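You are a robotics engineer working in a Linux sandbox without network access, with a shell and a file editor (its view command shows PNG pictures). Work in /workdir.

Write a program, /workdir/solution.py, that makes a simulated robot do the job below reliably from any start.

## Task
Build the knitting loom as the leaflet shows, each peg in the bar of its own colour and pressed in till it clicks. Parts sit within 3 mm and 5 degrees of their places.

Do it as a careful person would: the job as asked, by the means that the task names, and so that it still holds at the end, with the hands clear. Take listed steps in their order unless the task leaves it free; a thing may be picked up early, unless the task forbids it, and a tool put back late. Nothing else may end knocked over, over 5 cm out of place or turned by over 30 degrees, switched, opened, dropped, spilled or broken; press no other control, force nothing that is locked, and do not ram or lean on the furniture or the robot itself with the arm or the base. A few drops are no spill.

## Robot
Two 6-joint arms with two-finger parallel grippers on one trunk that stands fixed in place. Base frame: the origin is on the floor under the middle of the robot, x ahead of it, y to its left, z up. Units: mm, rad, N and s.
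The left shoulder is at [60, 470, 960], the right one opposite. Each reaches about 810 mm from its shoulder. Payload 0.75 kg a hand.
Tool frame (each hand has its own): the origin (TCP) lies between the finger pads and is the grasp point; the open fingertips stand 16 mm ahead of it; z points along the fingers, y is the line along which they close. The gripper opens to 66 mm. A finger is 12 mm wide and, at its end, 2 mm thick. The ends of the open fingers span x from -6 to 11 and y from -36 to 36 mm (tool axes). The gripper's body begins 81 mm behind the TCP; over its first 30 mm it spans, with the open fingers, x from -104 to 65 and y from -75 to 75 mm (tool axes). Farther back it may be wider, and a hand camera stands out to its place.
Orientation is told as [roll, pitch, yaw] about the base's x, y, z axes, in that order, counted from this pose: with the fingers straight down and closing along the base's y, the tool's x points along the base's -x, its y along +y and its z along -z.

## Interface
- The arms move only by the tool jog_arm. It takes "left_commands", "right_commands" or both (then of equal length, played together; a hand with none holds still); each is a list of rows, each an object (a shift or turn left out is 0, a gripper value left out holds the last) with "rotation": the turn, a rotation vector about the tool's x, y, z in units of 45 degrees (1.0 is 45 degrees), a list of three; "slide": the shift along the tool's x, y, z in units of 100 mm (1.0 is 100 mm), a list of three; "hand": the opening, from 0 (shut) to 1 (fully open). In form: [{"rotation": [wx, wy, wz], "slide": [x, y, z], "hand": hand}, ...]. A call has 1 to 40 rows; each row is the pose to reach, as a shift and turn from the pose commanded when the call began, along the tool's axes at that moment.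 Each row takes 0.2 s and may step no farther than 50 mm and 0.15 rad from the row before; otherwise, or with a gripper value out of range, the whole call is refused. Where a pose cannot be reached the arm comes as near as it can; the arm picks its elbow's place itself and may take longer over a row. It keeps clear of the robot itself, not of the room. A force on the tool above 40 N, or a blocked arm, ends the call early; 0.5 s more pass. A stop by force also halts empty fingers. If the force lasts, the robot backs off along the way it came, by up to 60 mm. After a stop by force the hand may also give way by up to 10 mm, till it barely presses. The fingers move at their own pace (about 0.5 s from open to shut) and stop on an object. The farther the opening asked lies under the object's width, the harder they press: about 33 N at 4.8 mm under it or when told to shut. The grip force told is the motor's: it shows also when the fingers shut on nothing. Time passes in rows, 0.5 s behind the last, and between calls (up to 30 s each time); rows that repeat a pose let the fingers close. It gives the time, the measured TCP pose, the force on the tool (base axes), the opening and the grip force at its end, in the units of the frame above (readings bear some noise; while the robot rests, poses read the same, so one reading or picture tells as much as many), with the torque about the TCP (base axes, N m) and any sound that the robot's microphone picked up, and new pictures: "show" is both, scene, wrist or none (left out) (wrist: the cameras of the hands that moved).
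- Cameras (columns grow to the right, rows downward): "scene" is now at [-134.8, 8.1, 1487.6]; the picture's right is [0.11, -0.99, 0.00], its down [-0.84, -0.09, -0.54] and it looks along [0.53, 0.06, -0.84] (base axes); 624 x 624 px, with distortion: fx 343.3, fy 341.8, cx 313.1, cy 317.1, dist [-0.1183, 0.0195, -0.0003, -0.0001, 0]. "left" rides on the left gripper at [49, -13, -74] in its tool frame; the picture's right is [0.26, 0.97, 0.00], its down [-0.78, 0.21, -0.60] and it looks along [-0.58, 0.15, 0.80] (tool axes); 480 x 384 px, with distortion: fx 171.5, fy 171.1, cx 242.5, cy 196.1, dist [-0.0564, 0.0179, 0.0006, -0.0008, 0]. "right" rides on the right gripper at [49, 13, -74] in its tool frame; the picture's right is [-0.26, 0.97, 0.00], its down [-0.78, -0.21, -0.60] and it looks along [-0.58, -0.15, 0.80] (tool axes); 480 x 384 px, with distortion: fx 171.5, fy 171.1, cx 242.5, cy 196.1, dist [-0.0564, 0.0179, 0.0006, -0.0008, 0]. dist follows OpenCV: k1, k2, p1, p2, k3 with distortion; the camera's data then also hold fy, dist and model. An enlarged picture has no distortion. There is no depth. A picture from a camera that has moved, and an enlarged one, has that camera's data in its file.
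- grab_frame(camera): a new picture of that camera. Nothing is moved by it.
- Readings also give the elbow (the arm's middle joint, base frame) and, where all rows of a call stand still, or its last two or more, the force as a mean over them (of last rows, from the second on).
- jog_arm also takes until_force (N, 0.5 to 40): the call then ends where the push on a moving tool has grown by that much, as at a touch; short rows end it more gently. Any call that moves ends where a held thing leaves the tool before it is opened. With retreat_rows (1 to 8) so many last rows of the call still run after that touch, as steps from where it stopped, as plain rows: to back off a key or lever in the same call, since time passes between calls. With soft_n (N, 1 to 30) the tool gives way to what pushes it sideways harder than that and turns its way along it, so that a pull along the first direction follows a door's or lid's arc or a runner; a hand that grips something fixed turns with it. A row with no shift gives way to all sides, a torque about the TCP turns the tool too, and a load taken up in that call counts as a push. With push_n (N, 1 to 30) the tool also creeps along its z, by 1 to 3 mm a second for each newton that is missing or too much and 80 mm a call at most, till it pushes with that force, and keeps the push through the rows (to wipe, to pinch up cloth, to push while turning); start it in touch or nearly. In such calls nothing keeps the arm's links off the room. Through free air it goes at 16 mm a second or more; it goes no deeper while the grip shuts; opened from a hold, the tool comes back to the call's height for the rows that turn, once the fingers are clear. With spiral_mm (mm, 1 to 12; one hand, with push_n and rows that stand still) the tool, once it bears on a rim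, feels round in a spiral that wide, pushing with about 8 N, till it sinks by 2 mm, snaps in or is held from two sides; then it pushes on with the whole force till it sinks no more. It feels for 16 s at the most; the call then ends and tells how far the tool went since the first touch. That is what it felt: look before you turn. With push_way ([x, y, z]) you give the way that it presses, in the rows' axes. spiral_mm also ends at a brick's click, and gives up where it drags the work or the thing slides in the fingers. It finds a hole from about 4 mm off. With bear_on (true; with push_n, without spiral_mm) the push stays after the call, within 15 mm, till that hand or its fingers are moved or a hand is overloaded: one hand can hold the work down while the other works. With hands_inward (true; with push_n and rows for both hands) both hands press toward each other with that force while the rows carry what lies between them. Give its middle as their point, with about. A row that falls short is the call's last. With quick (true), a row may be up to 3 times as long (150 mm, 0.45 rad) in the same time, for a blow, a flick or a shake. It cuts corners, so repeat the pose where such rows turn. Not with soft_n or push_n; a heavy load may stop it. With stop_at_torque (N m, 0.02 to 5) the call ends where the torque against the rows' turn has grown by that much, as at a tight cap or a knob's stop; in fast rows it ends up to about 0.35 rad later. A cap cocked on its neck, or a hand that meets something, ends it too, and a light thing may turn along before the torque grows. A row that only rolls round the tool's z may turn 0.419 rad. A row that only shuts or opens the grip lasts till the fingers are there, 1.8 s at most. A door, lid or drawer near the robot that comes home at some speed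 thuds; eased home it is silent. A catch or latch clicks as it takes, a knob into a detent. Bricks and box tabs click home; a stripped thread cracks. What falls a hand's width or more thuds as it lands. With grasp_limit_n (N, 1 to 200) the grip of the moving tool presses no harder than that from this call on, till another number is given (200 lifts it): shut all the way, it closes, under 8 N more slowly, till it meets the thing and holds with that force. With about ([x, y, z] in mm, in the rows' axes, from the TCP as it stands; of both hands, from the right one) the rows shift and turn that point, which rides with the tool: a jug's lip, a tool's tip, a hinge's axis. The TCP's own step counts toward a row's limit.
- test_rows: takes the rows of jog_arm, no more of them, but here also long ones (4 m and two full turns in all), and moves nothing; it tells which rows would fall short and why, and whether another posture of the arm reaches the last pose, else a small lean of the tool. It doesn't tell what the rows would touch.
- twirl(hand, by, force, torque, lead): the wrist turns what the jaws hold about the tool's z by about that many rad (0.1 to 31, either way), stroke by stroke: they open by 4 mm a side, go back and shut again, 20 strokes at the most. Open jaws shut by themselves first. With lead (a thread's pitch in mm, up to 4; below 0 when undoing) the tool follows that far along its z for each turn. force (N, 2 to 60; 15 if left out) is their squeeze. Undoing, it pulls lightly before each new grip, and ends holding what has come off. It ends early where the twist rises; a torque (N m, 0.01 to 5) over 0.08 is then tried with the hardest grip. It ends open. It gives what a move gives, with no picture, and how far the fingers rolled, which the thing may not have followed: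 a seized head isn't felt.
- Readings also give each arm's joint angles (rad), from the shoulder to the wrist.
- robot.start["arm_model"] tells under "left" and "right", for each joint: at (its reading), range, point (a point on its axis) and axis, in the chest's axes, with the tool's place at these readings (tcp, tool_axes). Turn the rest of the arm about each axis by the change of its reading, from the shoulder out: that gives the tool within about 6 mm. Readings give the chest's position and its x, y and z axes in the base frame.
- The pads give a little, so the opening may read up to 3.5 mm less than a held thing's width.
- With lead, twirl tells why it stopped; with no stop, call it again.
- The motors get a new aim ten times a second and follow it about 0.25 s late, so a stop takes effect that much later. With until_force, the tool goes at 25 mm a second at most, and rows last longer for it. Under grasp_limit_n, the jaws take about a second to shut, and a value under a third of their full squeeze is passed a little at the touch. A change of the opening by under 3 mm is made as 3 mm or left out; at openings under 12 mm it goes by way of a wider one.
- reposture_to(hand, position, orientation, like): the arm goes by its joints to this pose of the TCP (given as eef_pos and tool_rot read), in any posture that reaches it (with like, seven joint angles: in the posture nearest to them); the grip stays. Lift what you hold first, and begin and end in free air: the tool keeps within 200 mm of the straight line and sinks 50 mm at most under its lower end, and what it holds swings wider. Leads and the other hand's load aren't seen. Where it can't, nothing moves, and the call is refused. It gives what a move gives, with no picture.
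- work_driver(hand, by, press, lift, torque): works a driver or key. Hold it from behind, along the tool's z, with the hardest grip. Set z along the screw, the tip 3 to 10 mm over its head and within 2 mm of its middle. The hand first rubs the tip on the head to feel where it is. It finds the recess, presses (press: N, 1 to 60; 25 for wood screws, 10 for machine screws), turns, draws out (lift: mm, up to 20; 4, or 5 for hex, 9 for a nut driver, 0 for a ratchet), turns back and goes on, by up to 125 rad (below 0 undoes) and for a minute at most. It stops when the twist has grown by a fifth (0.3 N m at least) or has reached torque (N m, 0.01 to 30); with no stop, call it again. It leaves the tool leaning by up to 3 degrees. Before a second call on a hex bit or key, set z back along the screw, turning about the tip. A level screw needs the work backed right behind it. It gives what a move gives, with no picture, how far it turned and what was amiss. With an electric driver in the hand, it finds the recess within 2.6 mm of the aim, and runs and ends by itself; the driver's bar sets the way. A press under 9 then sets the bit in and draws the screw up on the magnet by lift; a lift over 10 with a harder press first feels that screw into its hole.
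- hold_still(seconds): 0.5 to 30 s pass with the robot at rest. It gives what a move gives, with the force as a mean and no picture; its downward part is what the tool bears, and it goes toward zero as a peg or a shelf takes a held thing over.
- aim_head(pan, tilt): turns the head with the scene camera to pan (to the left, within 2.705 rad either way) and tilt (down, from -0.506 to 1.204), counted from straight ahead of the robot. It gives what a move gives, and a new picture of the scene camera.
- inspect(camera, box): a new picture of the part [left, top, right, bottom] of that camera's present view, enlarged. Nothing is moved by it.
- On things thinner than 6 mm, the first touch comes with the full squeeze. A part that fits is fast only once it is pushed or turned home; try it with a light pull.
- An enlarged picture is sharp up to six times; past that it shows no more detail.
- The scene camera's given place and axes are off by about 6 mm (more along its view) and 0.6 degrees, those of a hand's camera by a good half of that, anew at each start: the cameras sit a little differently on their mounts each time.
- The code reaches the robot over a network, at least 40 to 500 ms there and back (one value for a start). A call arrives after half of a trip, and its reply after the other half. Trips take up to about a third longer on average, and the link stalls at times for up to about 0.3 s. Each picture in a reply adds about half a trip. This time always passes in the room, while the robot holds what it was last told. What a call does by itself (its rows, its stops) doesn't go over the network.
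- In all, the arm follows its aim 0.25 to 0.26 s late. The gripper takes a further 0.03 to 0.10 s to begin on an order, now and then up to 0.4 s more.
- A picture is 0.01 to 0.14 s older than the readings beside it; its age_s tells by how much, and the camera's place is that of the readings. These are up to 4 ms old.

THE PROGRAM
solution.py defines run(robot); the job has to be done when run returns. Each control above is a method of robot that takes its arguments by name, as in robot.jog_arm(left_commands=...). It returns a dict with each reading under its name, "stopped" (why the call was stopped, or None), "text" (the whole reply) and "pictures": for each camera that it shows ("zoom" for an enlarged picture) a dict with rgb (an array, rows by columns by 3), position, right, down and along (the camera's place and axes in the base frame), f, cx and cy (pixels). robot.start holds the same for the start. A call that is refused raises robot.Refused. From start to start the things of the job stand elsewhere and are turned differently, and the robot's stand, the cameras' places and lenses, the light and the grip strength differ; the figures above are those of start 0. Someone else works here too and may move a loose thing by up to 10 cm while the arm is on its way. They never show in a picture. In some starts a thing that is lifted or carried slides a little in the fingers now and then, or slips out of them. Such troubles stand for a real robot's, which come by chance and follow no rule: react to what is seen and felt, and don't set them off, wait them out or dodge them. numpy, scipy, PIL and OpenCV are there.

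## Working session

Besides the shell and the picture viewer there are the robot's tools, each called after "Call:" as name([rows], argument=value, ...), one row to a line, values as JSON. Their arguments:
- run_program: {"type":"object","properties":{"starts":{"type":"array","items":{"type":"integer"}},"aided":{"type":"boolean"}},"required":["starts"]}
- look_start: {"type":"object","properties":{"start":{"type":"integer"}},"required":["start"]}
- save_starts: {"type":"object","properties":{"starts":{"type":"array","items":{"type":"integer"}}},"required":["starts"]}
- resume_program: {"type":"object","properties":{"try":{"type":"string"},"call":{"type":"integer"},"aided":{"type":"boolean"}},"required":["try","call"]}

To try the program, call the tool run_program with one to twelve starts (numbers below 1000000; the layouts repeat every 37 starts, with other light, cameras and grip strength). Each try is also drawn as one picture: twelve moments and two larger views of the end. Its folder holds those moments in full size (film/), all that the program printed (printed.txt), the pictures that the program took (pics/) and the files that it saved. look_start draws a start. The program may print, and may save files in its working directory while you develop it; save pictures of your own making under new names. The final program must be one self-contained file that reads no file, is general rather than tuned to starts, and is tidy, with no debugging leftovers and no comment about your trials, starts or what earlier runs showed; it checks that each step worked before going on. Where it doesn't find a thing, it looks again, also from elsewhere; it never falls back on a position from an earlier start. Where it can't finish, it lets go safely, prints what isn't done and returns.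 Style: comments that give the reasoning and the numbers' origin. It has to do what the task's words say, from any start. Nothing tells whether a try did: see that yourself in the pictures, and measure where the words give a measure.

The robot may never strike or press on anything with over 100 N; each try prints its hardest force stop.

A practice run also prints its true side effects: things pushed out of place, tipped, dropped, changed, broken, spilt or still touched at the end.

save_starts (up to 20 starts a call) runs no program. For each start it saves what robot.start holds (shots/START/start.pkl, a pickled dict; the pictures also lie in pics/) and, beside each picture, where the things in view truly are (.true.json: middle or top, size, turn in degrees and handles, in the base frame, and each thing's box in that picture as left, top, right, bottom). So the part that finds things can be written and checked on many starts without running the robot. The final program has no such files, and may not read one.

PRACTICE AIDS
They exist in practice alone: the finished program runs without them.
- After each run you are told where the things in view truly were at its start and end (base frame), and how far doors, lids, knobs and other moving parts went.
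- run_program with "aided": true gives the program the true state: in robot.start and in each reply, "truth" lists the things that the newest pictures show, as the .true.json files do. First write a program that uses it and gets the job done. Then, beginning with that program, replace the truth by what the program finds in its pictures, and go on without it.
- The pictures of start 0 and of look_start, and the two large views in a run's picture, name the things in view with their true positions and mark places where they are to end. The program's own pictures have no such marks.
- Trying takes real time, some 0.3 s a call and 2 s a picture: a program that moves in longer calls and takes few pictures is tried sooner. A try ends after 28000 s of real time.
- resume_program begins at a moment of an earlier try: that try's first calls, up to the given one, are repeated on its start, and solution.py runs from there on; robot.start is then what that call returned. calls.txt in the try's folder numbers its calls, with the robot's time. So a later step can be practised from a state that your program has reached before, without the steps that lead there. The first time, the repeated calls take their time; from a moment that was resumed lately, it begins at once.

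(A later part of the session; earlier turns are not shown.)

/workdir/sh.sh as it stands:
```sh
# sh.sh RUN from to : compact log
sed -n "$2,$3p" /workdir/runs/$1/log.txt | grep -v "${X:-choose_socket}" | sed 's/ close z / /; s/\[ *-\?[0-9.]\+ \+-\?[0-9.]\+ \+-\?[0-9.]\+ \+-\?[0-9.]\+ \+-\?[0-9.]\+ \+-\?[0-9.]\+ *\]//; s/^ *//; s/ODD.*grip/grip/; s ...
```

View /workdir/runs/051_start271/film.png

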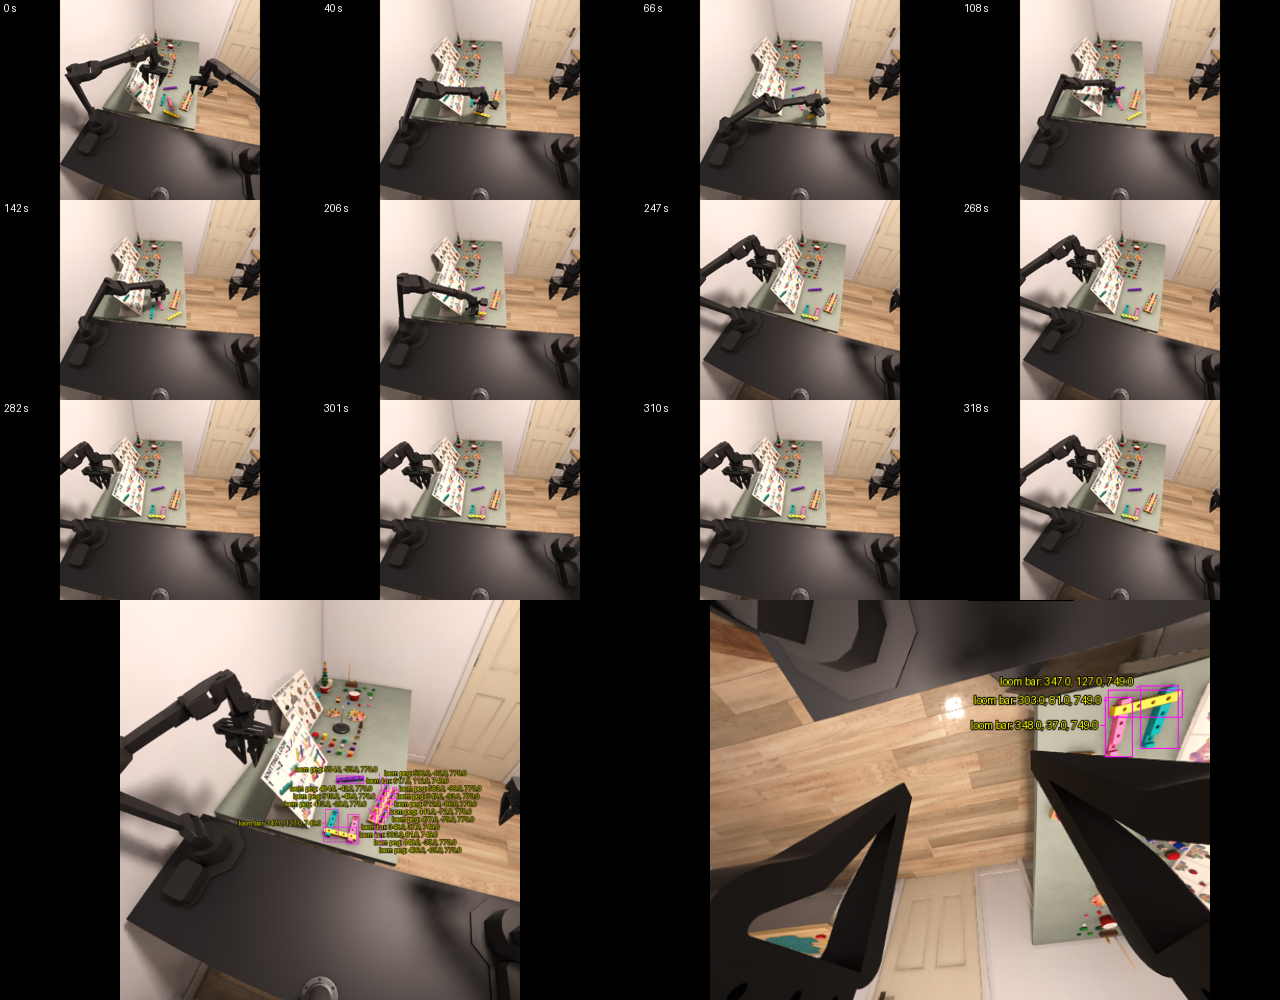

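```bash
cd /workdir && cat src/e_bench.py
```

```text
# ---------------------------------------------------------------- what lies where

# Search reaches in pixels, and the spread of the camera's pose (mm, rad), by how much is known.
FIRST_LOOK = (26, 18, 12, 8, 4, 2), 12.0, 0.06
AFTER_TRAVEL = (20, 12, 8, 4, 2), 5.0, 0.025
CLOSE_LOOK = (12, 7, 4, 2), 1.5, 0.006
OUT_OF_SIGHT = flat(-2000, 0, 0)    # the pose of what has yet to be found
WORK_PLACE = (460, 70), 290         # middle and radius of what the two arms reach of the table


def distance_from(cells):
    """For each cell of the table's map, how many mm it is from the nearest of these."""
    return 4 * cv2.distanceTransform(np.uint8(~cells), cv2.DIST_L2, 5)


class Head:
    """The scene camera, aimed at the work place."""
    held = None

    def __init__(self, robot):
        self.robot, self.error, self.pan = robot, np.zeros(6), None
        self.reading = shift(450, 50, TABLE)    # its errors are reckoned about this point

    @property
    def pose(self):
        return nudged(self.reading, self.error)

    def aim(self, pan):
        if pan != self.pan:
            self.wide = View(self.robot.aim_head(pan=pan, tilt=0.9)["pictures"]["scene"])
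            self.gain, self.pan = white_balance(self.wide), pan

    def look(self, points):
        reply = self.robot.inspect(camera="scene", box=box_around(self.wide, points))
        view = View(reply["pictures"]["zoom"], self.gain)
        view.T = self.pose @ inverse(self.reading) @ view.T
        return view


class Bench:
    """The parts as last seen, kept up to date from every picture."""

    def __init__(self):
        self.bars, self.rack, self.pegs, self.hands = {}, None, [], []
        self.table, self.left = None, None      # the map of the table, and its last usable y
        self.lookout = None                     # where the head's camera is
        self.doubt, self.dice = 0.0, np.random.default_rng(0)

    @property
    def parts(self):
        return [part for part in (*self.bars.values(), self.rack, *self.pegs) if part]

    def standing(self):
        return [part for part in self.parts if all(part is not hand.held for hand in self.hands)]

    def group(self, root):
        return [root] + [part for part in self.standing() if part.root is root and part is not root]

    def shows(self, part):
        """The rack and the loom are judged together with all that belongs to them."""
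        return shows(*self.group(part))

    def free(self, host):
        """The holes of a bar or of the rack in which no peg stands, as poses in its frame."""
        pegs = [peg for peg in self.standing() if peg in self.pegs]
        return [socket for socket in (SLOTS if host is self.rack else SOCKETS)
                if all(peg.distance(apply(host.T @ socket, 20 * UP)) > 0 for peg in pegs)]

    def whim(self):
        """After a trouble, a random cost makes the next plan differ from the one that failed."""
        return self.doubt * self.dice.random()

    def match(self, eye, view, focus, look):
        """Fits the camera and the parts to a picture. Nothing is changed unless all parts in
        focus are found. A hand sees other things too coarsely to update them."""
        reaches, distance, angle = look
        world, standing, spread = Part(None, np.eye(4)), self.standing(), np.repeat([distance, angle], 3)
        by_hand = isinstance(eye, Hand)
        if by_hand:
            near = {part.root for part in standing
                    if part in focus or np.hypot(*(part.middle - eye.pose[:3, 3])[:2]) < 100}
            standing = [part for part in standing if part.root in near]
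            spread *= 1.0 if any(part in focus for part in standing) else 0.05
        freedoms = [Freedom([world] + standing, spread, shift(eye.pose[:3, 3]))]
        roots = [part for part in standing if not part.host]
        for root in roots:
            play = [2, 2, 3, 0.08, 0.08, 0.05] if root.perched else [2, 2, 0, 0, 0, 0.025]
            freedoms.append(Freedom(self.group(root), play, shift(root.middle)))
        for part in standing:
            wanted = part in focus or not by_hand and part.host is not self.rack
            if part in self.pegs and part.host and wanted:
                freedoms.append(Freedom([part], [0.4, 0.4, 1.5, 0.02, 0.02, 0]))
            elif part in self.bars.values() and len(self.group(part.root)) > 1:
                play = [0.4, 0.4, 0, 0, 0, 0.006]       # of a bar in its notches
                freedoms.append(Freedom([part] + [p for p in self.pegs if p.host is part], play))
        parts = list(standing)
        if eye.held:
            # Between the pads a part can slide and swivel, but hardly move across them.
            eye.held.T = eye.pose @ eye.grip
            parts.append(eye.held)
            give = np.array([1, 0.3, 1, 0.003, 0.04, 0.015]) * distance ** 0.5
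            freedoms.append(Freedom([eye.held], give, eye.pose @ shift(PAD)))
        before = {part: part.T for part in parts}
        fit(view, parts, freedoms, reaches, [eye.fingers()] if by_hand else [])
        back = inverse(world.T)
        found = all(self.shows(part) for part in focus)
        updated = [part.root for part in focus] if by_hand else [root for root in roots if self.shows(root)]
        for part in parts:
            part.T = back @ part.T if found and part.root in updated else before[part]
        if found:
            eye.error, view.T = difference(back @ eye.pose, eye.reading), back @ view.T
            if eye.held:
                eye.grip = inverse(eye.pose) @ eye.held.T
        return found

    def locate(self, hand):
        """At first a hand may be 25 mm and 5 degrees off its reading. Of several guesses the
        one is kept with which most of the scene fits, so that a moved thing is outvoted."""
        view, (reaches, distance, angle) = hand.look(), FIRST_LOOK
        screens, best = [hand.fingers()], (80, None)
        if hand.held:
            screens.append(Part(hand.held.shape, hand.pose @ hand.grip))
        for x, y in product((0, -16, 16), repeat=2):
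            world, parts = Part(None, np.eye(4)), [copy(part) for part in self.standing()]
            for part in [world] + parts:
                part.T = shift(x, y, 0) @ part.T
            fit(view, parts, [Freedom([world] + parts, np.repeat([distance, angle], 3),
                                      shift(hand.pose[:3, 3]))], reaches, screens)
            score = sum(seen(part) * support(part) for part in parts if shows(part))
            if score > best[0]:
                best = score, difference(inverse(world.T) @ hand.pose, hand.reading)
        if best[1] is None:
            raise Trouble("the hand's camera knows nothing that it sees")
        hand.error, hand.located = best[1], True

    def seek(self, view, root):
        """Searches the head's picture for a thing that is not where it was, and moves it there."""
        members, back = self.group(root), inverse(root.T)
        if root is self.rack:
            slots = [(back @ peg.T)[:2, 3] for peg in members[1:]]
            layers = [([WOOD, *NAMES], TABLE + RACK_HEIGHT, rectangle(RACK_LENGTH, RACK_WIDTH), 8)]
            layers += [(list(NAMES), TABLE + 48, discs(slots, 6), 4)] if slots else []
        else:
            layers = [([bar.colour], TABLE + 10, rectangle(BAR_LENGTH, BAR_WIDTH, back @ bar.T), 8)
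                      for bar in members if bar not in self.pegs]
        size = BAR_LENGTH if len(members) == 1 and root is not self.rack else 240
        offsets, best = [back @ part.T for part in members], (0.0, [part.T for part in members])
        for T in search(view, layers, size, *WORK_PLACE, heading(root.T[:3, 0]))[:3]:
            for part, offset in zip(members, offsets):
                part.T = T @ offset
            fit(view, members, [Freedom(members, [8, 8, 3, 0.03, 0.03, 0.1])], (12, 8, 4, 2))
            if shows(*members) and support(*members) > best[0]:
                level = flat(*root.T[:2, 3], heading(root.T[:3, 0]))
                best = support(*members), [level @ offset for offset in offsets]
        for part, T in zip(members, best[1]):
            part.T = T
        if root.perched and best[0]:
            root.T, root.perched = self.perch(root, root.T, 60 * root.T[:3, 0], 5.4)
        return best[0] > 0

    def gap(self, part, points):
        return min(other.distance(points).min() for other in self.standing() if other is not part)

    def perch(self, part, T, half, thickness):
        """A fallen part that seems to lie in another lies on it, nearer along the line of
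        sight. Gives that pose, and whether it is another than T."""
        middle = apply(T, part.shape.centre)
        spine, sight = middle + np.outer(np.linspace(-1, 1, 21), half), self.lookout - middle
        for height in range(0, 60, 2):
            lift = sight * height / sight[2]
            if self.gap(part, spine + lift) > thickness:
                break
        return shift(lift) @ T, height > 0

    def lookalikes(self, peg, T):
        """(pose, perched, host) for each rest of a loose peg that the head may take for T:
        upright on its pin, flat either way round, or leaning on something."""
        middle = apply(T, peg.shape.centre)
        sight = (self.lookout - middle) / (self.lookout - middle)[2]
        level = unit(T[:3, 2] - sight * T[2, 2])
        rising = unit(sight - level * (sight @ level))
        slopes = product((0.02, 0.3, 0.65, 1.0, -0.3, -0.65, -1.0), (1, -1))
        for axis in [UP] + [way * level * np.cos(a) + rising * np.sin(a) for a, way in slopes]:
            height = max(5.6, 5 * np.hypot(*axis[:2]) + abs(axis[2]) * PEG_LENGTH / 2)
            T, lifted = self.perch(peg, peg_at(middle + sight * (TABLE + height - middle[2]), axis),
                                   20 * axis, 3.5)
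            leaning = 0.05 < abs(axis[2]) < 1
            if not leaning or self.gap(peg, apply(T, np.outer((5, 15, 25, 35, 45), UP))) < 11:
                yield T, lifted or leaning, None

    def fit_peg(self, view, peg, guesses, reaches, screens=()):
        """Moves the peg to that one of the guesses with which most of its outline fits."""
        screens = [part for part in self.standing() if part is not peg] + list(screens)
        best = 0.0, peg.T, peg.perched, peg.host
        for peg.T, perched, host in list(guesses):
            play = ([0.4, 0.4, 3, 0.02, 0.02, 0] if host else
                    [4, 4, 3, 0.2, 0.2, 0.1] if perched else [4, 4, 0, 0, 0, 0.1])
            fit(view, [peg], [Freedom([peg], play, shift(peg.middle))], reaches, screens)
            # Its two more freedoms let a perched peg fit a little better than it deserves.
            score = shows(peg) * seen(peg) * support(peg) * (0.9 if perched else 1)
            if score > best[0]:
                best = score, peg_at(peg.middle, peg.T[:3, 2]), perched, host
        score, peg.T, peg.perched, peg.host = best
        return score > 0

    def seek_peg(self, view, peg):
        """A peg that is not where it was has dropped into a free hole, or lies somewhere."""
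        others = [part for part in self.standing() if part is not peg]
        spots = search(view, [([peg.colour], TABLE + 6, rectangle(PEG_LENGTH, 10), 4)], PEG_LENGTH,
                       *WORK_PLACE, known=[part for part in others if part.colour == peg.colour])
        spots = [T for T in spots if self.room_on_table(T[:3, 3]) > 0][:3]
        guesses = [guess for T in spots for guess in self.lookalikes(peg, T @ LYING)]
        guesses += [(host.T @ socket, False, host) for host in others if host not in self.pegs
                    for socket in self.free(host)]
        return self.fit_peg(view, peg, guesses, (7, 4, 2))

    def seek_held(self, hand, view, grips):
        """Tries these poses of the held part in the fingers, and keeps the one that fits."""
        part, best = hand.held, (0.0, hand.grip)
        for grip, look in product(grips, (CLOSE_LOOK, FIRST_LOOK)):
            part.T = hand.pose @ grip
            give = Freedom([part], [4, 0.4, 4, 0.012, 0.15, 0.03], hand.pose @ shift(PAD))
            fit(view, [part], [give], look[0], [hand.fingers()])
            if shows(part) and support(part) > best[0]:
                best = support(part), inverse(hand.pose) @ part.T
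            if best[0] > 0.85:
                break
        hand.grip = best[1]
        part.T = hand.pose @ hand.grip

    def observe(self, hand, focus, close=None, look=AFTER_TRAVEL):
        """Finds the parts in focus, and the one in the hand, in the hand's camera: in an
        enlarged picture about the points close, after a wide one where that is needed."""
        focus = list(focus) + ([hand.held] if hand.held else [])
        if close is not None and self.match(hand, hand.look(close), focus, CLOSE_LOOK):
            return
        view = hand.look()
        if not self.match(hand, view, focus, look):
            if hand.held and not shows(hand.held):
                self.seek_held(hand, view, [about_pads(turn([0, swivel, 0])) @ hand.grip
                                            for swivel in (0, -0.25, 0.25, -0.5, 0.5)])
            if not self.match(hand, view, focus, FIRST_LOOK):
                raise Trouble("cannot make out the " + " and the ".join(
                    part.name for part in focus if not self.shows(part)))
        if close is not None:
            self.match(hand, hand.look(close), focus, CLOSE_LOOK)

    def review(self, head, view):
        """Finds again whatever has been moved or has fallen; False if something is missing."""
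        self.match(head, view, [], AFTER_TRAVEL)
        self.lookout = view.T[:3, 3]
        moved = [part for part in self.standing() if not part.host and not self.shows(part)]
        gone = [peg for peg in self.pegs if peg in self.standing() and peg.host and self.shows(peg.root)
                and seen(peg) > 40 and support(peg) < 0.2]
        found = [(self.seek_peg if part in self.pegs else self.seek)(view, part) for part in moved]
        for peg in gone:
            self.seek_peg(view, peg)
        roots = [part for part in self.standing() if not part.host]
        return not moved + gone or all(found) and self.match(head, view, roots, CLOSE_LOOK)

    def discover(self, view):
        """The first finding of the bars, the rack and the colours of its pegs."""
        self.bars = {colour: Part(bar_shape(colour), OUT_OF_SIGHT) for colour in NAMES}
        self.rack = Part(rack_shape(), OUT_OF_SIGHT)
        self.pegs = [Part(PegShape(), self.rack.T @ slot, self.rack) for slot in SLOTS]
        if not all(self.seek(view, part) for part in self.parts if not part.host):
            return False
        head = np.array([[(x, y, z) for x in (-3, 0, 3) for y in (-3, 0, 3) for z in (36, 42, 47)]])
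        for peg in self.pegs:
            labels = view.labels_at(view.project(apply(peg.T, head)))
            peg.colour = max(NAMES, key=lambda colour: (labels == colour).sum())
        return [sum(peg.colour == colour for peg in self.pegs) for colour in NAMES] == [4, 4, 2, 2]

    def map_table(self, view):
        """How far each spot of the table is from its edge, the leaflet or another toy. Bare
        table has the table's colour and no sharp edges, but for the parts and for shadows."""
        x, y = np.meshgrid(np.arange(150, 800, 4.0), np.arange(-250, 450, 4.0), indexing="ij")
        spots, smooth = np.dstack([x, y, 0 * x + TABLE]), cv2.GaussianBlur(view.image, (0, 0), 1.2)
        slope = cv2.dilate(np.hypot(*np.gradient(smooth.mean(2))), np.ones((5, 5)))
        red, green, blue, slope = cv2.split(cv2.remap(
            np.dstack([smooth, slope]), view.project(spots).astype(np.float32), None, cv2.INTER_LINEAR))
        covered = np.any([hidden_by(part, view.T[:3, 3], spots.reshape(-1, 3)) for part in self.parts], 0)
        from_parts = distance_from(covered.reshape(x.shape))
        tint = np.maximum(abs(red - green), abs(blue - 0.87 * green)) / (green + 1) + (green < 50)
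        bare = np.uint8(((tint < 0.12) | (from_parts < 13)) & ((slope < 5) | (from_parts < 28)))
        patches = cv2.connectedComponents(bare, connectivity=4)[1]
        bare = patches == np.bincount(patches[bare > 0]).argmax()
        # A low sun draws shadows 200 mm long; unlike an edge, they have bare table all round.
        enclosed = distance_from(distance_from(np.pad(bare, 20)) > 70)[20:-20, 20:-20] > 79
        bare = np.pad(bare | enclosed & (tint < 0.2), 1)
        _, specks, sizes, _ = cv2.connectedComponentsWithStats(np.uint8(~bare))
        bare |= sizes[specks, cv2.CC_STAT_AREA] < 25
        self.table = (distance_from(~bare) - distance_from(bare))[1:-1, 1:-1]
        # The leaflet rises on the left; the gripper's body clears it where the bars lie.
        self.left = max(bar.middle[1] for bar in self.bars.values()) + 35

    def room_on_table(self, points):
        cell = np.clip((points[..., :2] - (150, -250)) // 4, 0, np.array(self.table.shape) - 1).astype(int)
        return self.table[cell[..., 0], cell[..., 1]]

    def room(self, points, ignore=()):
        """The least distance of the points from the table, the parts and the leaflet, which
        rises 1.5 mm for each mm behind the left border of the bare table."""
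        height, left = points[:, 2] - TABLE, (points[:, 0] > 290) & (points[:, 1] > 100)
        behind = np.maximum(-self.room_on_table(points), 0) * left
        least = (height - 1.5 * behind - 8 * (behind > 0)).min()
        for part in self.standing():
            near = np.linalg.norm(points - part.middle, axis=1) < part.shape.radius + 10
            if part not in ignore and near.any():
                least = min(least, part.distance(points[near]).min())
        return least

    def height_over(self, start, end, width):
        """The top of whatever stands within width of the straight way from start to end."""
        way = np.linspace(start, end, 20) * (1, 1, 0)
        tops = [part.middle[2] + part.shape.centre[2] + 2 for part in self.standing()
                if part.distance(way + UP * part.middle[2]).min() < width]
        return max(tops, default=TABLE)
```

```bash
cd /workdir && wc -l runs/051_start271/log.txt; W=200 sh sh.sh 051_start271 45 200
```

```text
167 runs/051_start271/log.txt
seek_held 152:0.97 [ 2.72 -0. 18.74] x[-57.3 -0.13 -0.03] z[ 0.03 0.27 -57.3 ] w18.9 
lay c55 t110 left
v014 c58 l wide w OK tealbarb 155:0.99 grip [ 2.7 -0. 18.7] [ -0. 0. -57.]
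v015 c60 l wide w OK tealbarb 147:0.97 grip [ 2.7 -0. 18.8] [ -0. 0. -57.]
miss 1.21 h6.0 a0.2 F[ 1. -1. 3.] w18.9 lag[ 2.9 -0.2 2.2] 
v016 c62 l wide w OK tealbarb 147:0.97 grip [ 2.7 -0. 18.7] [ 0. 0. -57.]
miss 2.52 h0.2 a0.4 F[-6. 6. 5.] w18.9 lag[ 2.9 -0.2 2.2] 
survey c64 t126
v017 c68 h wide z OK tealbarb 242:0.70 pinkbarb 243:0.60 yellowbb 248:0.55 purplebb 254:0.86 racka 1636:0.76 
check_bars [1] 4.07 68.49 148.01 244.03 
pick_bar c68 t133 pink bar
choose_bar_grasp left [ 2.51 0. 20.96] z[ 0.15 0. -0.99] y[0. 1. 0.] 32.0 True strain 0.4 
v018 c71 l wide w OK pinkbarb 231:0.92 
v019 c73 l close w OK pinkbarb 227:0.93 
miss 0.29 h21.2 a0.3 F[ 0. -1. 3.] w31.9 lag[2.5 0.2 4.2] 
v020 c75 l close w OK pinkbarb 212:0.95 
miss 0.61 h0.7 a0.3 F[-0. -1. 4.] w31.9 lag[2.5 0.2 4.2] 
seek_held 140:0.96 [ 6.1 0. 20.43] x[-56.59 -0.03 8.96] z[ -8.96 0.11 -56.59] w18.9 
lay c78 t154 left
v021 c81 l wide w OK tealbarb 99:0.98 pinkbarb 144:0.92 grip [ 6. 0. 20.5] [ -9. 0. -57.]
v022 c83 l OK tealbarb 55:0.93 pinkbarb 146:0.97 grip [ 6. 0.1 20.4] [ -9. 0. -57.]
miss 0.29 h5.4 a0.4 F[ 2. -2. 3.] w18.9 lag[ 1.8 -1.1 3.8] 
v023 c85 l OK tealbarb 43:0.91 pinkbarb 125:0.92 grip [ 6. 0.1 20.4] [ -9. 0. -57.]
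miss 0.64 h0.4 a0.3 F[-1. -0. 3.] w18.9 lag[ 1.8 -1.1 3.8] 
survey c87 t170
v024 c91 h wide z OK tealbarb 242:0.71 pinkbarb 135:0.42 yellowbb 248:0.54 purplebb 254:0.82 racka 1639:0.75 
v025 c92 h OK tealbarb 228:0.88 pinkbarb 130:0.36 yellowbb 115:0.73 purplebb 0:0.50 racka 395:0.80 ODD pinkbarb 130:0.36 
check_bars [1, 2] 3.71 0.08 78.67 244.81 
pick_bar c92 t178 yellow bar
choose_bar_grasp left [-1.93 0. 21.53] z[-0.3 0. -0.96] y[-0. -1. 0.] 32.0 True strain 0.2 (0.4s)
v026 c95 l wide w OK yellowbb 198:0.93 
v027 c97 l close w OK yellowbb 210:0.93 
miss 0.39 h21.4 a0.3 F[ 1. -2. 3.] w31.9 lag[ 1.8 -1.8 4.6] 
v028 c99 l close w OK yellowbb 204:0.94 
miss 0.93 h-1.6 a0.5 F[-2. 2. 4.] w31.9 lag[ 1.8 -1.8 4.6] 
seek_held 138:0.94 [ 6.9 0.05 18.37] x[ 54.78 0.36 -16.81] z[-16.82 0.23 -54.78] w18.9 
lay c102 t200 left
v029 c105 l wide w OK tealbarb 240:0.76 yellowbb 137:0.92 grip [ 7. 0.1 18.5] [-17. 0. -55.]
v030 c107 l OK tealbarb 121:0.94 yellowbb 136:0.95 grip [ 7.1 0.1 18.2] [-17. 0. -55.]
miss 1.71 h23.6 a0.3 F[ 1. -2. 4.] w18.9 lag[ 0.8 -0.7 2.5] 
v031 c109 l OK tealbarb 121:0.94 yellowbb 138:0.98 grip [ 7. 0.1 18.2] [-17. 0. -55.]
miss 0.97 h22.9 a0.3 F[ 1. -3. 4.] w18.9 lag[ 0.4 -0.4 2.1] 
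v032 c111 l OK tealbarb 119:0.92 yellowbb 134:0.95 grip [ 7.1 0.1 18.1] [-17. 0. -55.]
miss 1.13 h21.5 a0.3 F[ 1. -2. 4.] w18.9 lag[ 0.5 -0.9 2.5] 
v033 c113 l OK tealbarb 115:0.93 yellowbb 129:0.95 grip [ 7.1 0. 18.2] [-17. 0. -55.]
miss 0.66 h22.3 a0.2 F[-1. -1. 3.] w18.9 lag[ 0.6 -0.7 2.4] 
v034 c115 l OK tealbarb 98:0.86 yellowbb 137:0.91 grip [ 7. 0. 18.1] [-17. 0. -55.]
miss 0.72 h11.7 a0.4 F[-0. 1. 4.] w18.9 lag[ 0.6 -0.7 2.4] 
notch_offset 0.58 
notch_offset 0.86 
v035 c117 l OK tealbarb 106:0.94 yellowbb 136:0.92 grip [ 7. 0.1 18.2] [-17. 0. -55.]
miss 0.66 h4.2 a0.6 F[-1. 2. 3.] w18.9 lag[ 0.6 -0.7 2.4] 
notch_offset 0.20 
v036 c119 l OK tealbarb 110:0.96 yellowbb 134:0.96 grip [ 7. 0.1 18.3] [-17. 1. -55.]
miss 1.17 h-0.0 a0.8 F[0. 0. 4.] w18.9 lag[ 0.6 -0.7 2.4] 
notch_offset 0.35 
survey c121 t234
v037 c125 h wide z OK tealbarb 207:0.66 pinkbarb 121:0.32 yellowbb 203:0.77 purplebb 254:0.86 racka 1636:0.77 ODD pinkbarb 121:0.32 
seek pink bar False 352.0 34.5 0.2 122:0.32 (0.5s)
v038 c127 h wide z OK tealbarb 200:0.78 pinkbarb 117:0.31 yellowbb 171:0.86 purplebb 255:0.93 racka 1632:0.74 ODD pinkbarb 117:0.31 
seek pink bar False 352.0 34.5 0.2 118:0.31 (0.5s)
v039 c129 h wide z OK tealbarb 208:0.70 pinkbarb 211:0.31 yellowbb 193:0.90 purplebb 254:0.93 racka 1622:0.81 ODD pinkbarb 211:0.31 
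seek pink bar False 352.0 34.5 0.2 212:0.31 (0.7s)
PRINT Looking again: cannot find all the parts.
survey c129 t247
v040 c131 h wide z OK tealbarb 205:0.65 pinkbarb 121:0.32 yellowbb 202:0.88 purplebb 254:0.87 racka 1633:0.76 ODD pinkbarb 121:0.32 
seek pink bar False 352.0 34.5 0.2 122:0.32 (0.9s)
v041 c133 h wide z OK tealbarb 203:0.71 pinkbarb 118:0.22 yellowbb 174:0.89 purplebb 255:0.92 racka 1631:0.75 ODD pinkbarb 118:0.22 
seek pink bar False 352.0 34.5 0.2 119:0.22 (0.7s)
v042 c135 h wide z OK tealbarb 208:0.70 pinkbarb 211:0.34 yellowbb 197:0.80 purplebb 253:0.95 racka 1621:0.81 ODD pinkbarb 211:0.34 
seek pink bar False 352.0 34.5 0.2 212:0.34 (0.6s)
PRINT Looking again: cannot find all the parts.
survey c135 t258
v043 c137 h wide z OK tealbarb 206:0.68 pinkbarb 121:0.31 yellowbb 198:0.76 purplebb 254:0.86 racka 1633:0.77 ODD pinkbarb 121:0.31 
seek pink bar False 352.0 34.5 0.2 122:0.31 (0.6s)
v044 c139 h wide z OK tealbarb 204:0.76 pinkbarb 117:0.32 yellowbb 175:0.93 purplebb 254:0.87 racka 1623:0.75 ODD pinkbarb 117:0.32 
seek pink bar False 352.0 34.5 0.2 118:0.32 (1.1s)
v045 c141 h wide z OK tealbarb 209:0.71 pinkbarb 209:0.31 yellowbb 198:0.76 purplebb 256:0.85 racka 1622:0.81 ODD pinkbarb 209:0.31 
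seek pink bar False 352.0 34.5 0.2 210:0.31 (0.7s)
PRINT Looking again: cannot find all the parts.
survey c141 t268
v046 c143 h wide z OK tealbarb 204:0.69 pinkbarb 121:0.32 yellowbb 198:0.82 purplebb 256:0.85 racka 1636:0.78 ODD pinkbarb 121:0.32 
seek pink bar False 352.0 34.5 0.2 122:0.32 (0.6s)
v047 c145 h wide z OK tealbarb 204:0.85 pinkbarb 118:0.33 yellowbb 175:0.86 purplebb 254:0.93 racka 1629:0.73 ODD pinkbarb 118:0.33 
seek pink bar False 352.0 34.5 0.2 119:0.33 (0.7s)
v048 c147 h wide z OK tealbarb 208:0.69 pinkbarb 211:0.31 yellowbb 200:0.85 purplebb 253:0.90 racka 1622:0.81 ODD pinkbarb 211:0.31 
seek pink bar False 352.0 34.5 0.2 212:0.31 (0.6s)
PRINT Looking again: cannot find all the parts.
survey c147 t278
v049 c149 h wide z OK tealbarb 206:0.64 pinkbarb 119:0.29 yellowbb 198:0.82 purplebb 254:0.89 racka 1630:0.73 ODD pinkbarb 119:0.29 
seek pink bar False 352.0 34.5 0.2 120:0.29 (0.5s)
v050 c151 h wide z OK tealbarb 202:0.84 pinkbarb 118:0.33 yellowbb 175:0.89 purplebb 255:0.93 racka 1628:0.74 ODD pinkbarb 118:0.33 
seek pink bar False 352.0 34.5 0.2 119:0.33 (0.5s)
v051 c153 h wide z OK tealbarb 209:0.70 pinkbarb 210:0.32 yellowbb 193:0.91 purplebb 250:0.86 racka 1622:0.76 ODD pinkbarb 210:0.32 
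seek pink bar False 352.0 34.5 0.2 211:0.32 (0.4s)
PRINT Looking again: cannot find all the parts.
survey c153 t288
v052 c155 h wide z OK tealbarb 206:0.67 pinkbarb 121:0.31 yellowbb 201:0.70 purplebb 255:0.82 racka 1636:0.78 ODD pinkbarb 121:0.31 
seek pink bar False 352.0 34.5 0.2 122:0.31 (0.4s)
v053 c157 h wide z OK tealbarb 205:0.79 pinkbarb 118:0.32 yellowbb 174:0.95 purplebb 254:0.93 racka 1627:0.73 ODD pinkbarb 118:0.32 
seek pink bar False 352.0 34.5 0.2 119:0.32 (0.4s)
v054 c159 h wide z OK tealbarb 208:0.68 pinkbarb 210:0.32 yellowbb 193:0.93 purplebb 249:0.83 racka 1620:0.76 ODD pinkbarb 210:0.32 
seek pink bar False 352.0 34.5 0.2 211:0.32 (0.5s)
PRINT Looking again: cannot find all the parts.
survey c159 t298
v055 c161 h wide z OK tealbarb 206:0.65 pinkbarb 118:0.31 yellowbb 196:0.87 purplebb 254:0.90 racka 1633:0.77 ODD pinkbarb 118:0.31 
seek pink bar False 352.0 34.5 0.2 119:0.31 (0.5s)
v056 c163 h wide z OK tealbarb 204:0.82 pinkbarb 118:0.34 yellowbb 177:0.83 purplebb 254:0.94 racka 1627:0.75 ODD pinkbarb 118:0.34 
seek pink bar False 352.0 34.5 0.2 119:0.34 (0.5s)
v057 c165 h wide z OK tealbarb 209:0.68 pinkbarb 209:0.32 yellowbb 193:0.81 purplebb 253:0.91 racka 1621:0.79 ODD pinkbarb 209:0.32 
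seek pink bar False 352.0 34.5 0.2 210:0.32 (0.4s)
PRINT Looking again: cannot find all the parts.
survey c165 t307
v058 c167 h wide z OK tealbarb 205:0.68 pinkbarb 121:0.34 yellowbb 200:0.83 purplebb 255:0.90 racka 1634:0.75 ODD pinkbarb 121:0.34 
seek pink bar False 352.0 34.5 0.2 122:0.34 (0.4s)
v059 c169 h wide z OK tealbarb 204:0.77 pinkbarb 117:0.30 yellowbb 177:0.84 purplebb 255:0.88 racka 1622:0.77 ODD pinkbarb 117:0.30 
seek pink bar False 352.0 34.5 0.2 118:0.30 (0.5s)
v060 c171 h wide z OK tealbarb 208:0.69 pinkbarb 210:0.32 yellowbb 196:0.78 purplebb 254:0.90 racka 1624:0.81 ODD pinkbarb 210:0.32 
seek pink bar False 352.0 34.5 0.2 211:0.32 (0.6s)
PRINT Looking again: cannot find all the parts.
give_up c171 t317
PRINT Not done: the yellow bar, the purple bar, a pink peg, a pink peg, a teal peg, a teal peg, a pink peg, a pink peg, a teal peg, a teal peg, a purple peg, a purple peg, a yellow peg, a yellow peg
END calls 171 clock 316.6 real 392
```

```bash
cd /workdir && cat src/c_vision.py
```

```text
# ---------------------------------------------------------------- vision

# The shares of red, green and blue in each label's colour.
TINTS = np.array([(0.35, 0.35, 0.30), (0.09, 0.46, 0.45), (0.51, 0.21, 0.28), (0.55, 0.41, 0.04),
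                  (0.36, 0.16, 0.48), (0.45, 0.33, 0.22), (0.33, 0.33, 0.33), (0.33, 0.33, 0.33)])


def classify(image):
    """A colour label for each pixel; the table's greyish green stays 0."""
    hsv = cv2.cvtColor(cv2.GaussianBlur(image, (0, 0), 0.6) / 255, cv2.COLOR_RGB2HSV)
    hue, saturation, value = cv2.split(hsv)
    chroma = saturation * value
    labels = np.zeros(hue.shape, np.uint8)
    labels[(value < 0.3) & (chroma < 0.13)] = DARK
    # Later rules win. Shade, glare and the light thrown back by the rack all shift a colour.
    for label, low, high, least_saturation, least_chroma in (
            (WOOD, 15, 48, 0.25, 0.12), (WOOD, 48, 72, 0.2, 0.16), (TEAL, 135, 205, 0.3, 0.05),
            (YELLOW, 41, 70, 0.48, 0.2), (YELLOW, 33, 70, 0.68, 0.1), (PURPLE, 250, 328, 0.35, 0.045),
            (PINK, 328, 368, 0.4, 0.09), (PINK, 310, 368, 0.2, 0.22)):
        labels[((hue - low) % 360 < high - low) & (saturation > least_saturation)
               & (chroma > least_chroma)] = label
    return labels


class View:
    """One picture with its lens; T is the camera's pose, as reported until it is set."""

    def __init__(self, picture, gain=1.0):
        self.image = (picture["rgb"] * gain).astype(np.float32)
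        self.light, self.labels = self.image ** 1.7, classify(self.image)
        self.size = np.array(self.labels.shape[::-1])
        self.focal = np.array([picture["f"], picture.get("fy", picture["f"])])
        self.middle = np.array([picture["cx"], picture["cy"]])
        self.distortion = picture.get("dist", np.zeros(5))
        self.T = from_axes([picture["right"], picture["down"], picture["along"]],
                           picture["position"])

    def project(self, points):
        """Pixels of points in the base frame; what is behind the camera lands outside."""
        local = apply(inverse(self.T), points)
        x, y = (local[..., i] / np.maximum(local[..., 2], 1e-3) for i in (0, 1))
        k1, k2, p1, p2 = self.distortion[:4]
        r2 = np.minimum(x * x + y * y, 4.0)
        k = 1 + k1 * r2 + k2 * r2 * r2
        bent = np.stack([x * k + 2 * p1 * x * y + p2 * (r2 + 2 * x * x),
                         y * k + 2 * p2 * x * y + p1 * (r2 + 2 * y * y)], -1)
        return np.where(local[..., 2:] > 20, bent * self.focal + self.middle, -1e3)

    def labels_at(self, pixels):
        """Outside the picture counts as DARK: hidden, like what is behind the robot."""
        return cv2.remap(self.labels, np.clip(pixels, -1e3, 1e4).astype(np.float32), None,
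                         cv2.INTER_NEAREST, borderValue=DARK)


def white_balance(view):
    """Gains that give the table one standard colour, whatever the light and the camera."""
    pixels = view.project(np.array([[(x, y, TABLE) for x in range(290, 680, 15)
                                     for y in range(-90, 220, 15)]]))
    column, row = pixels[view.labels_at(pixels) != DARK].round().astype(int).T
    if len(row) < 50:
        return np.ones(3)
    return np.array([160, 160, 140]) / np.median(view.image[row, column], 0)


def hidden_by(part, eye, points):
    centre, rays = apply(part.T, part.shape.centre) - eye, unit(points - eye)
    near = centre @ centre - (rays @ centre) ** 2 < part.shape.radius ** 2
    hidden = np.zeros(len(points), bool)
    if near.any():
        back = inverse(part.T)
        hidden[near] = part.shape.blocks_sight(apply(back, eye), apply(back, points[near]))
    return hidden


def edge_strength(shades, rim, faint):
    """Shadows change the light and not the hue, so hue weighs more; a hole is only darker."""
    change = shades[:, 11:-9] - shades[:, 9:-11]
    grey = change.mean(2)
    strength = np.sqrt(((change - grey[..., None]) ** 2).sum(2) + 0.3 * grey ** 2)
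    strength[rim], strength[faint] = 1.7 * np.maximum(-grey[rim], 0), 1.7 * abs(grey[faint])
    return strength


def find_edges(view, parts, screens, reach):
    """Seeks each visible point of the parts' outlines up to reach pixels across the outline.

    Gives the part's index, the point in its frame, the pixel found, the normal in the
    picture, whether an edge was found and whether it is a hole's. Screens only hide things."""
    eye, rows = view.T[:3, 3], []
    for i, part in enumerate(parts):
        edge = part.shape.outline(apply(inverse(part.T), eye))
        R = part.T[:3, :3]
        rows.append(np.c_[edge[:, :3], apply(part.T, edge[:, :3]), edge[:, 3:6] @ R.T,
                          edge[:, 6:9] @ R.T, edge[:, 9], np.full((len(edge), 2), (i, part.colour))])
    rows = np.vstack(rows)
    pixel = view.project(rows[:, 3:6])
    rows = rows[((pixel > 3) & (pixel < view.size - 4)).all(1) & ((rows[:, 12] == 0) | (reach <= 4))]
    local, point, tangent, out = np.split(rows[:, :12], 4, 1)
    rim, index, colour = rows[:, 12] > 0, *rows[:, 13:].T.astype(int)
    side = unit(np.cross(point - eye, tangent))
    side *= np.sign(dot(side, out))[:, None]
    # Against a thing of the same colour just behind it, an outline shows faintly or not at all.
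    beside = point + side * np.linalg.norm(point - eye, axis=1)[:, None] * 1.5 / view.focal[0]
    keep, faint = colour != UNKNOWN, np.zeros(len(rows), bool)
    for other in list(parts) + list(screens):
        keep[keep] = ~hidden_by(other, eye, point[keep])
        alike = keep & ~rim & (colour == other.colour)
        faint[alike] |= hidden_by(other, eye, eye + 3 * (beside[alike] - eye))
    keep &= ~faint | (reach <= 4) & np.array([isinstance(part.shape, PegShape) for part in parts])[index]
    local, point, tangent, side, rim, faint, index, colour = (
        a[keep] for a in (local, point, tangent, side, rim, faint, index, colour))
    pixel = view.project(point)
    if not keep.any():
        return index, local, pixel, pixel, rim, rim
    normal = unit(view.project(point + 0.1 * tangent) - pixel)[:, ::-1] * (1, -1)
    normal *= np.sign(dot(normal, view.project(point + 0.1 * side) - pixel))[:, None]

    # Half-pixel samples across the outline, with 5 pixels to spare at both ends.
    offsets = np.arange(-reach - 5, reach + 5.1, 0.5)
    grid = (pixel[:, None] + offsets[:, None] * normal[:, None]).astype(np.float32)
    along = np.float32(normal[:, None, ::-1] * (1, -1))
    shades, light = (np.mean([cv2.remap(image, grid + step * along, None, cv2.INTER_CUBIC,
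                                        borderMode=cv2.BORDER_REPLICATE) for step in (-1, 0, 1)], 0)
                     for image in (view.image, view.light))
    labels, offsets = view.labels_at(grid), offsets[10:-10]
    strength = edge_strength(shades, rim, faint)
    own = labels == colour[:, None]
    # A part's glow tints the table beside it, and the rack's glow turns a peg's side grey;
    # still the inner side of a true edge is the nearer to the part's colour.
    away = np.linalg.norm((shades + 10) / (shades + 10).sum(2, keepdims=True) - TINTS[colour, None], axis=2)
    nearer = away[:, 6:-14] < away[:, 14:-6] - 0.04
    inside = own[:, 7:-13] | own[:, 4:-16] | own[:, :-20]
    inside |= (reach <= 4) & nearer & np.isin(labels[:, 6:-14], (0, DARK))
    outside = (rim | faint)[:, None] | ~own[:, 14:-6] | nearer
    peak = np.zeros_like(inside)
    peak[:, 1:-1] = (strength[:, 1:-1] >= strength[:, :-2]) & (strength[:, 1:-1] > strength[:, 2:])
    score = (inside & outside & peak & (strength > 10)) * strength / (1 + (1.5 * offsets / reach) ** 2)
    # Part of the blur comes before the camera's gamma, which shifts an edge towards its dark
    # side. With a power of 1.7 undone, light and dark parts show their true size.
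    exact = edge_strength(light, rim, faint)
    row, found = np.arange(len(score)), score.max(1) > 0
    near = np.clip(score.argmax(1)[:, None] + np.arange(-2, 3), 1, len(offsets) - 2)
    best = near[row, exact[row[:, None], near].argmax(1)]
    before, at, after = (exact[row, best + k] for k in (-1, 0, 1))
    bend = np.minimum(before - 2 * at + after, -1e-6)
    offset = found * (offsets[best] + 0.25 * np.clip((before - after) / bend, -1, 1))
    # Deep shade and the robot's black parts tell nothing; and where a finger begins just
    # beyond the edge, it may be the finger's own.
    keep = found | (colour == DARK) | ~faint & (shades[:, shades.shape[1] // 2 - 2].max(1) > 70)
    stride = 0.1 / np.maximum(dot(normal, view.project(point + 0.1 * side) - pixel), 1e-3)
    for screen in screens:
        keep &= ~hidden_by(screen, eye, point + side * (stride * (offset + 2))[:, None])
    return tuple(a[keep] for a in (index, local, pixel + offset[:, None] * normal, normal, found, rim))


class Freedom:
    """Lets parts move together in a fit: along and about the axes of a frame that rides
    with the first of them, each with the spread that is to be expected (0: not at all)."""

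    def __init__(self, members, spread, frame=None):
        self.members, self.spread, self.moved = members, np.array(spread, float), np.zeros(6)
        self.anchor = np.eye(4) if frame is None else inverse(members[0].T) @ frame

    def slopes(self, points, gradients):
        frame = self.members[0].T @ self.anchor
        R, arms = frame[:3, :3], points - frame[:3, 3]
        return np.c_[gradients @ R, np.cross(arms, gradients) @ R] * self.spread

    def move(self, step):
        self.moved += step
        frame, step = self.members[0].T @ self.anchor, step * self.spread
        change = frame @ pose(turn(step[3:]), step[:3]) @ inverse(frame)
        for member in self.members:
            member.T = change @ member.T


def fit(view, parts, freedoms, reaches, screens=()):
    """Moves the parts till their outlines lie on the picture's edges, from coarse to fine."""
    for reach in reaches:
        index, local, pixel, normal, found, rim = find_edges(view, parts, screens, reach)
        member = [np.array([part in freedom.members for part in parts])[index, None]
                  for freedom in freedoms]
        for softening in (2.0, 1.4, 1.0, None):
            T = np.array([part.T for part in parts])[index]
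            points = np.einsum("nij,nj->ni", T[:, :3, :3], local) + T[:, :3, 3]
            shown = view.project(points)
            miss = dot(shown - pixel, normal)
            if softening is None:
                break
            gradients = np.stack([dot(view.project(points + 0.01 * axis) - shown, normal) * 100
                                  for axis in np.eye(3)], 1)
            J = np.hstack([f.slopes(points, gradients) * m for f, m in zip(freedoms, member)])
            # Far misses are other edges and count little. Neighbouring points err alike,
            # so each is trusted a third as much as its scatter alone would say.
            scatter = max(0.25, reach / 6) * softening
            weight = found / (1 + (miss / scatter) ** 2) / (3 * scatter) ** 2
            step = -np.linalg.solve(J.T @ (J * weight[:, None]) + np.eye(J.shape[1]),
                                    J.T @ (weight * miss) + np.concatenate([f.moved for f in freedoms]))
            for freedom, piece in zip(freedoms, step.reshape(-1, 6)):
                freedom.move(piece)
    # A point fits within 1 pixel or 0.35 mm. The tally sums the normals' outer products,
    # of the points that should show and of those that fit. Holes count little: three of
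    # them still fit a bar that has slid by one hole, and must not outvote its ends.
    fits = found & (abs(miss) < np.maximum(1.0, 0.35 * np.linalg.norm(gradients, axis=1)))
    normal = normal * np.where(rim, 0.4, 1.0)[:, None]
    for i, part in enumerate(parts):
        part.tally = np.array([normal[rows].T @ normal[rows] for rows in (index == i, (index == i) & fits)])


def seen(*parts):
    """How many points of these parts' outlines should have shown in the last fit."""
    return sum(part.tally[0].trace() for part in parts)


def support(*parts):
    """The share of those points that fit. A bar that has slid lengthwise still fits along
    its sides, so the share is taken in the direction of the picture where it is worst."""
    shown, good = sum(part.tally for part in parts)
    return np.linalg.eigvals(np.linalg.solve(shown + np.eye(2), good + 0.5 * np.eye(2))).real.min()


def shows(*parts):
    """In its place a part has 0.5 to 1, by blur and shade; out of it, 0.2 or less."""
    return seen(*parts) >= 20 and support(*parts) > 0.4


def rectangle(length, width, T=np.eye(4)):
    def beyond(u, v):
        local = apply(inverse(T), np.dstack([u, v, 0 * u]))
        return np.maximum(abs(local[..., 0]) - length / 2, abs(local[..., 1]) - width / 2)
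    return beyond


def discs(centres, radius):
    return lambda u, v: np.min([np.hypot(u - x, v - y) for x, y in centres], 0) - radius


def search(view, layers, size, centre, radius, yaw=0.0, known=()):
    """Poses of a thing on the table, within a quarter turn of yaw, the likeliest first.

    Each layer is (colours, height, distance from a figure, gap): laid onto the plane at that
    height, the picture should show the colours in the figure and others from gap beyond
    it, which allows for side faces and camera error. What is hidden, or is one of the known
    parts, counts nothing."""
    cell = 2.0

    def grid(half):
        steps = np.arange(-(half // cell), half // cell + 1) * cell
        return np.meshgrid(steps, steps)

    (x, y), (u, v) = grid(radius + size / 2), grid(size / 2 + 25)
    yaws = yaw + np.arange(-30, 30) * np.pi / 60
    scores = np.zeros((len(yaws),) + x.shape, np.float32)
    for colours, height, figure, gap in layers:
        plane = np.dstack([x + centre[0], y + centre[1], 0 * x + height])
        labels = view.labels_at(view.project(plane))
        for part in known:
            labels[hidden_by(part, view.T[:3, 3], plane.reshape(-1, 3)).reshape(x.shape)] = DARK
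        own = np.isin(labels, colours).astype(np.float32)
        other = (labels != DARK) - own
        for score, a in zip(scores, yaws):
            beyond = figure(u * np.cos(a) + v * np.sin(a), v * np.cos(a) - u * np.sin(a))
            core, ring = beyond < 0, (beyond > gap) & (beyond < gap + 12)
            core, ring = core / core.sum(), ring / ring.sum()
            score += (cv2.filter2D(own, -1, core - ring, borderType=cv2.BORDER_CONSTANT)
                      - 0.5 * cv2.filter2D(other, -1, core, borderType=cv2.BORDER_CONSTANT))
    best, way = scores.max(0), scores.argmax(0)
    best[np.hypot(x, y) > radius] = 0
    poses = []
    while best.max() > 0.15:
        at = np.unravel_index(best.argmax(), best.shape)
        poses.append(flat(x[at] + centre[0], y[at] + centre[1], yaws[way[at]]))
        best[np.hypot(x - x[at], y - y[at]) < 30] = 0
    return poses
```

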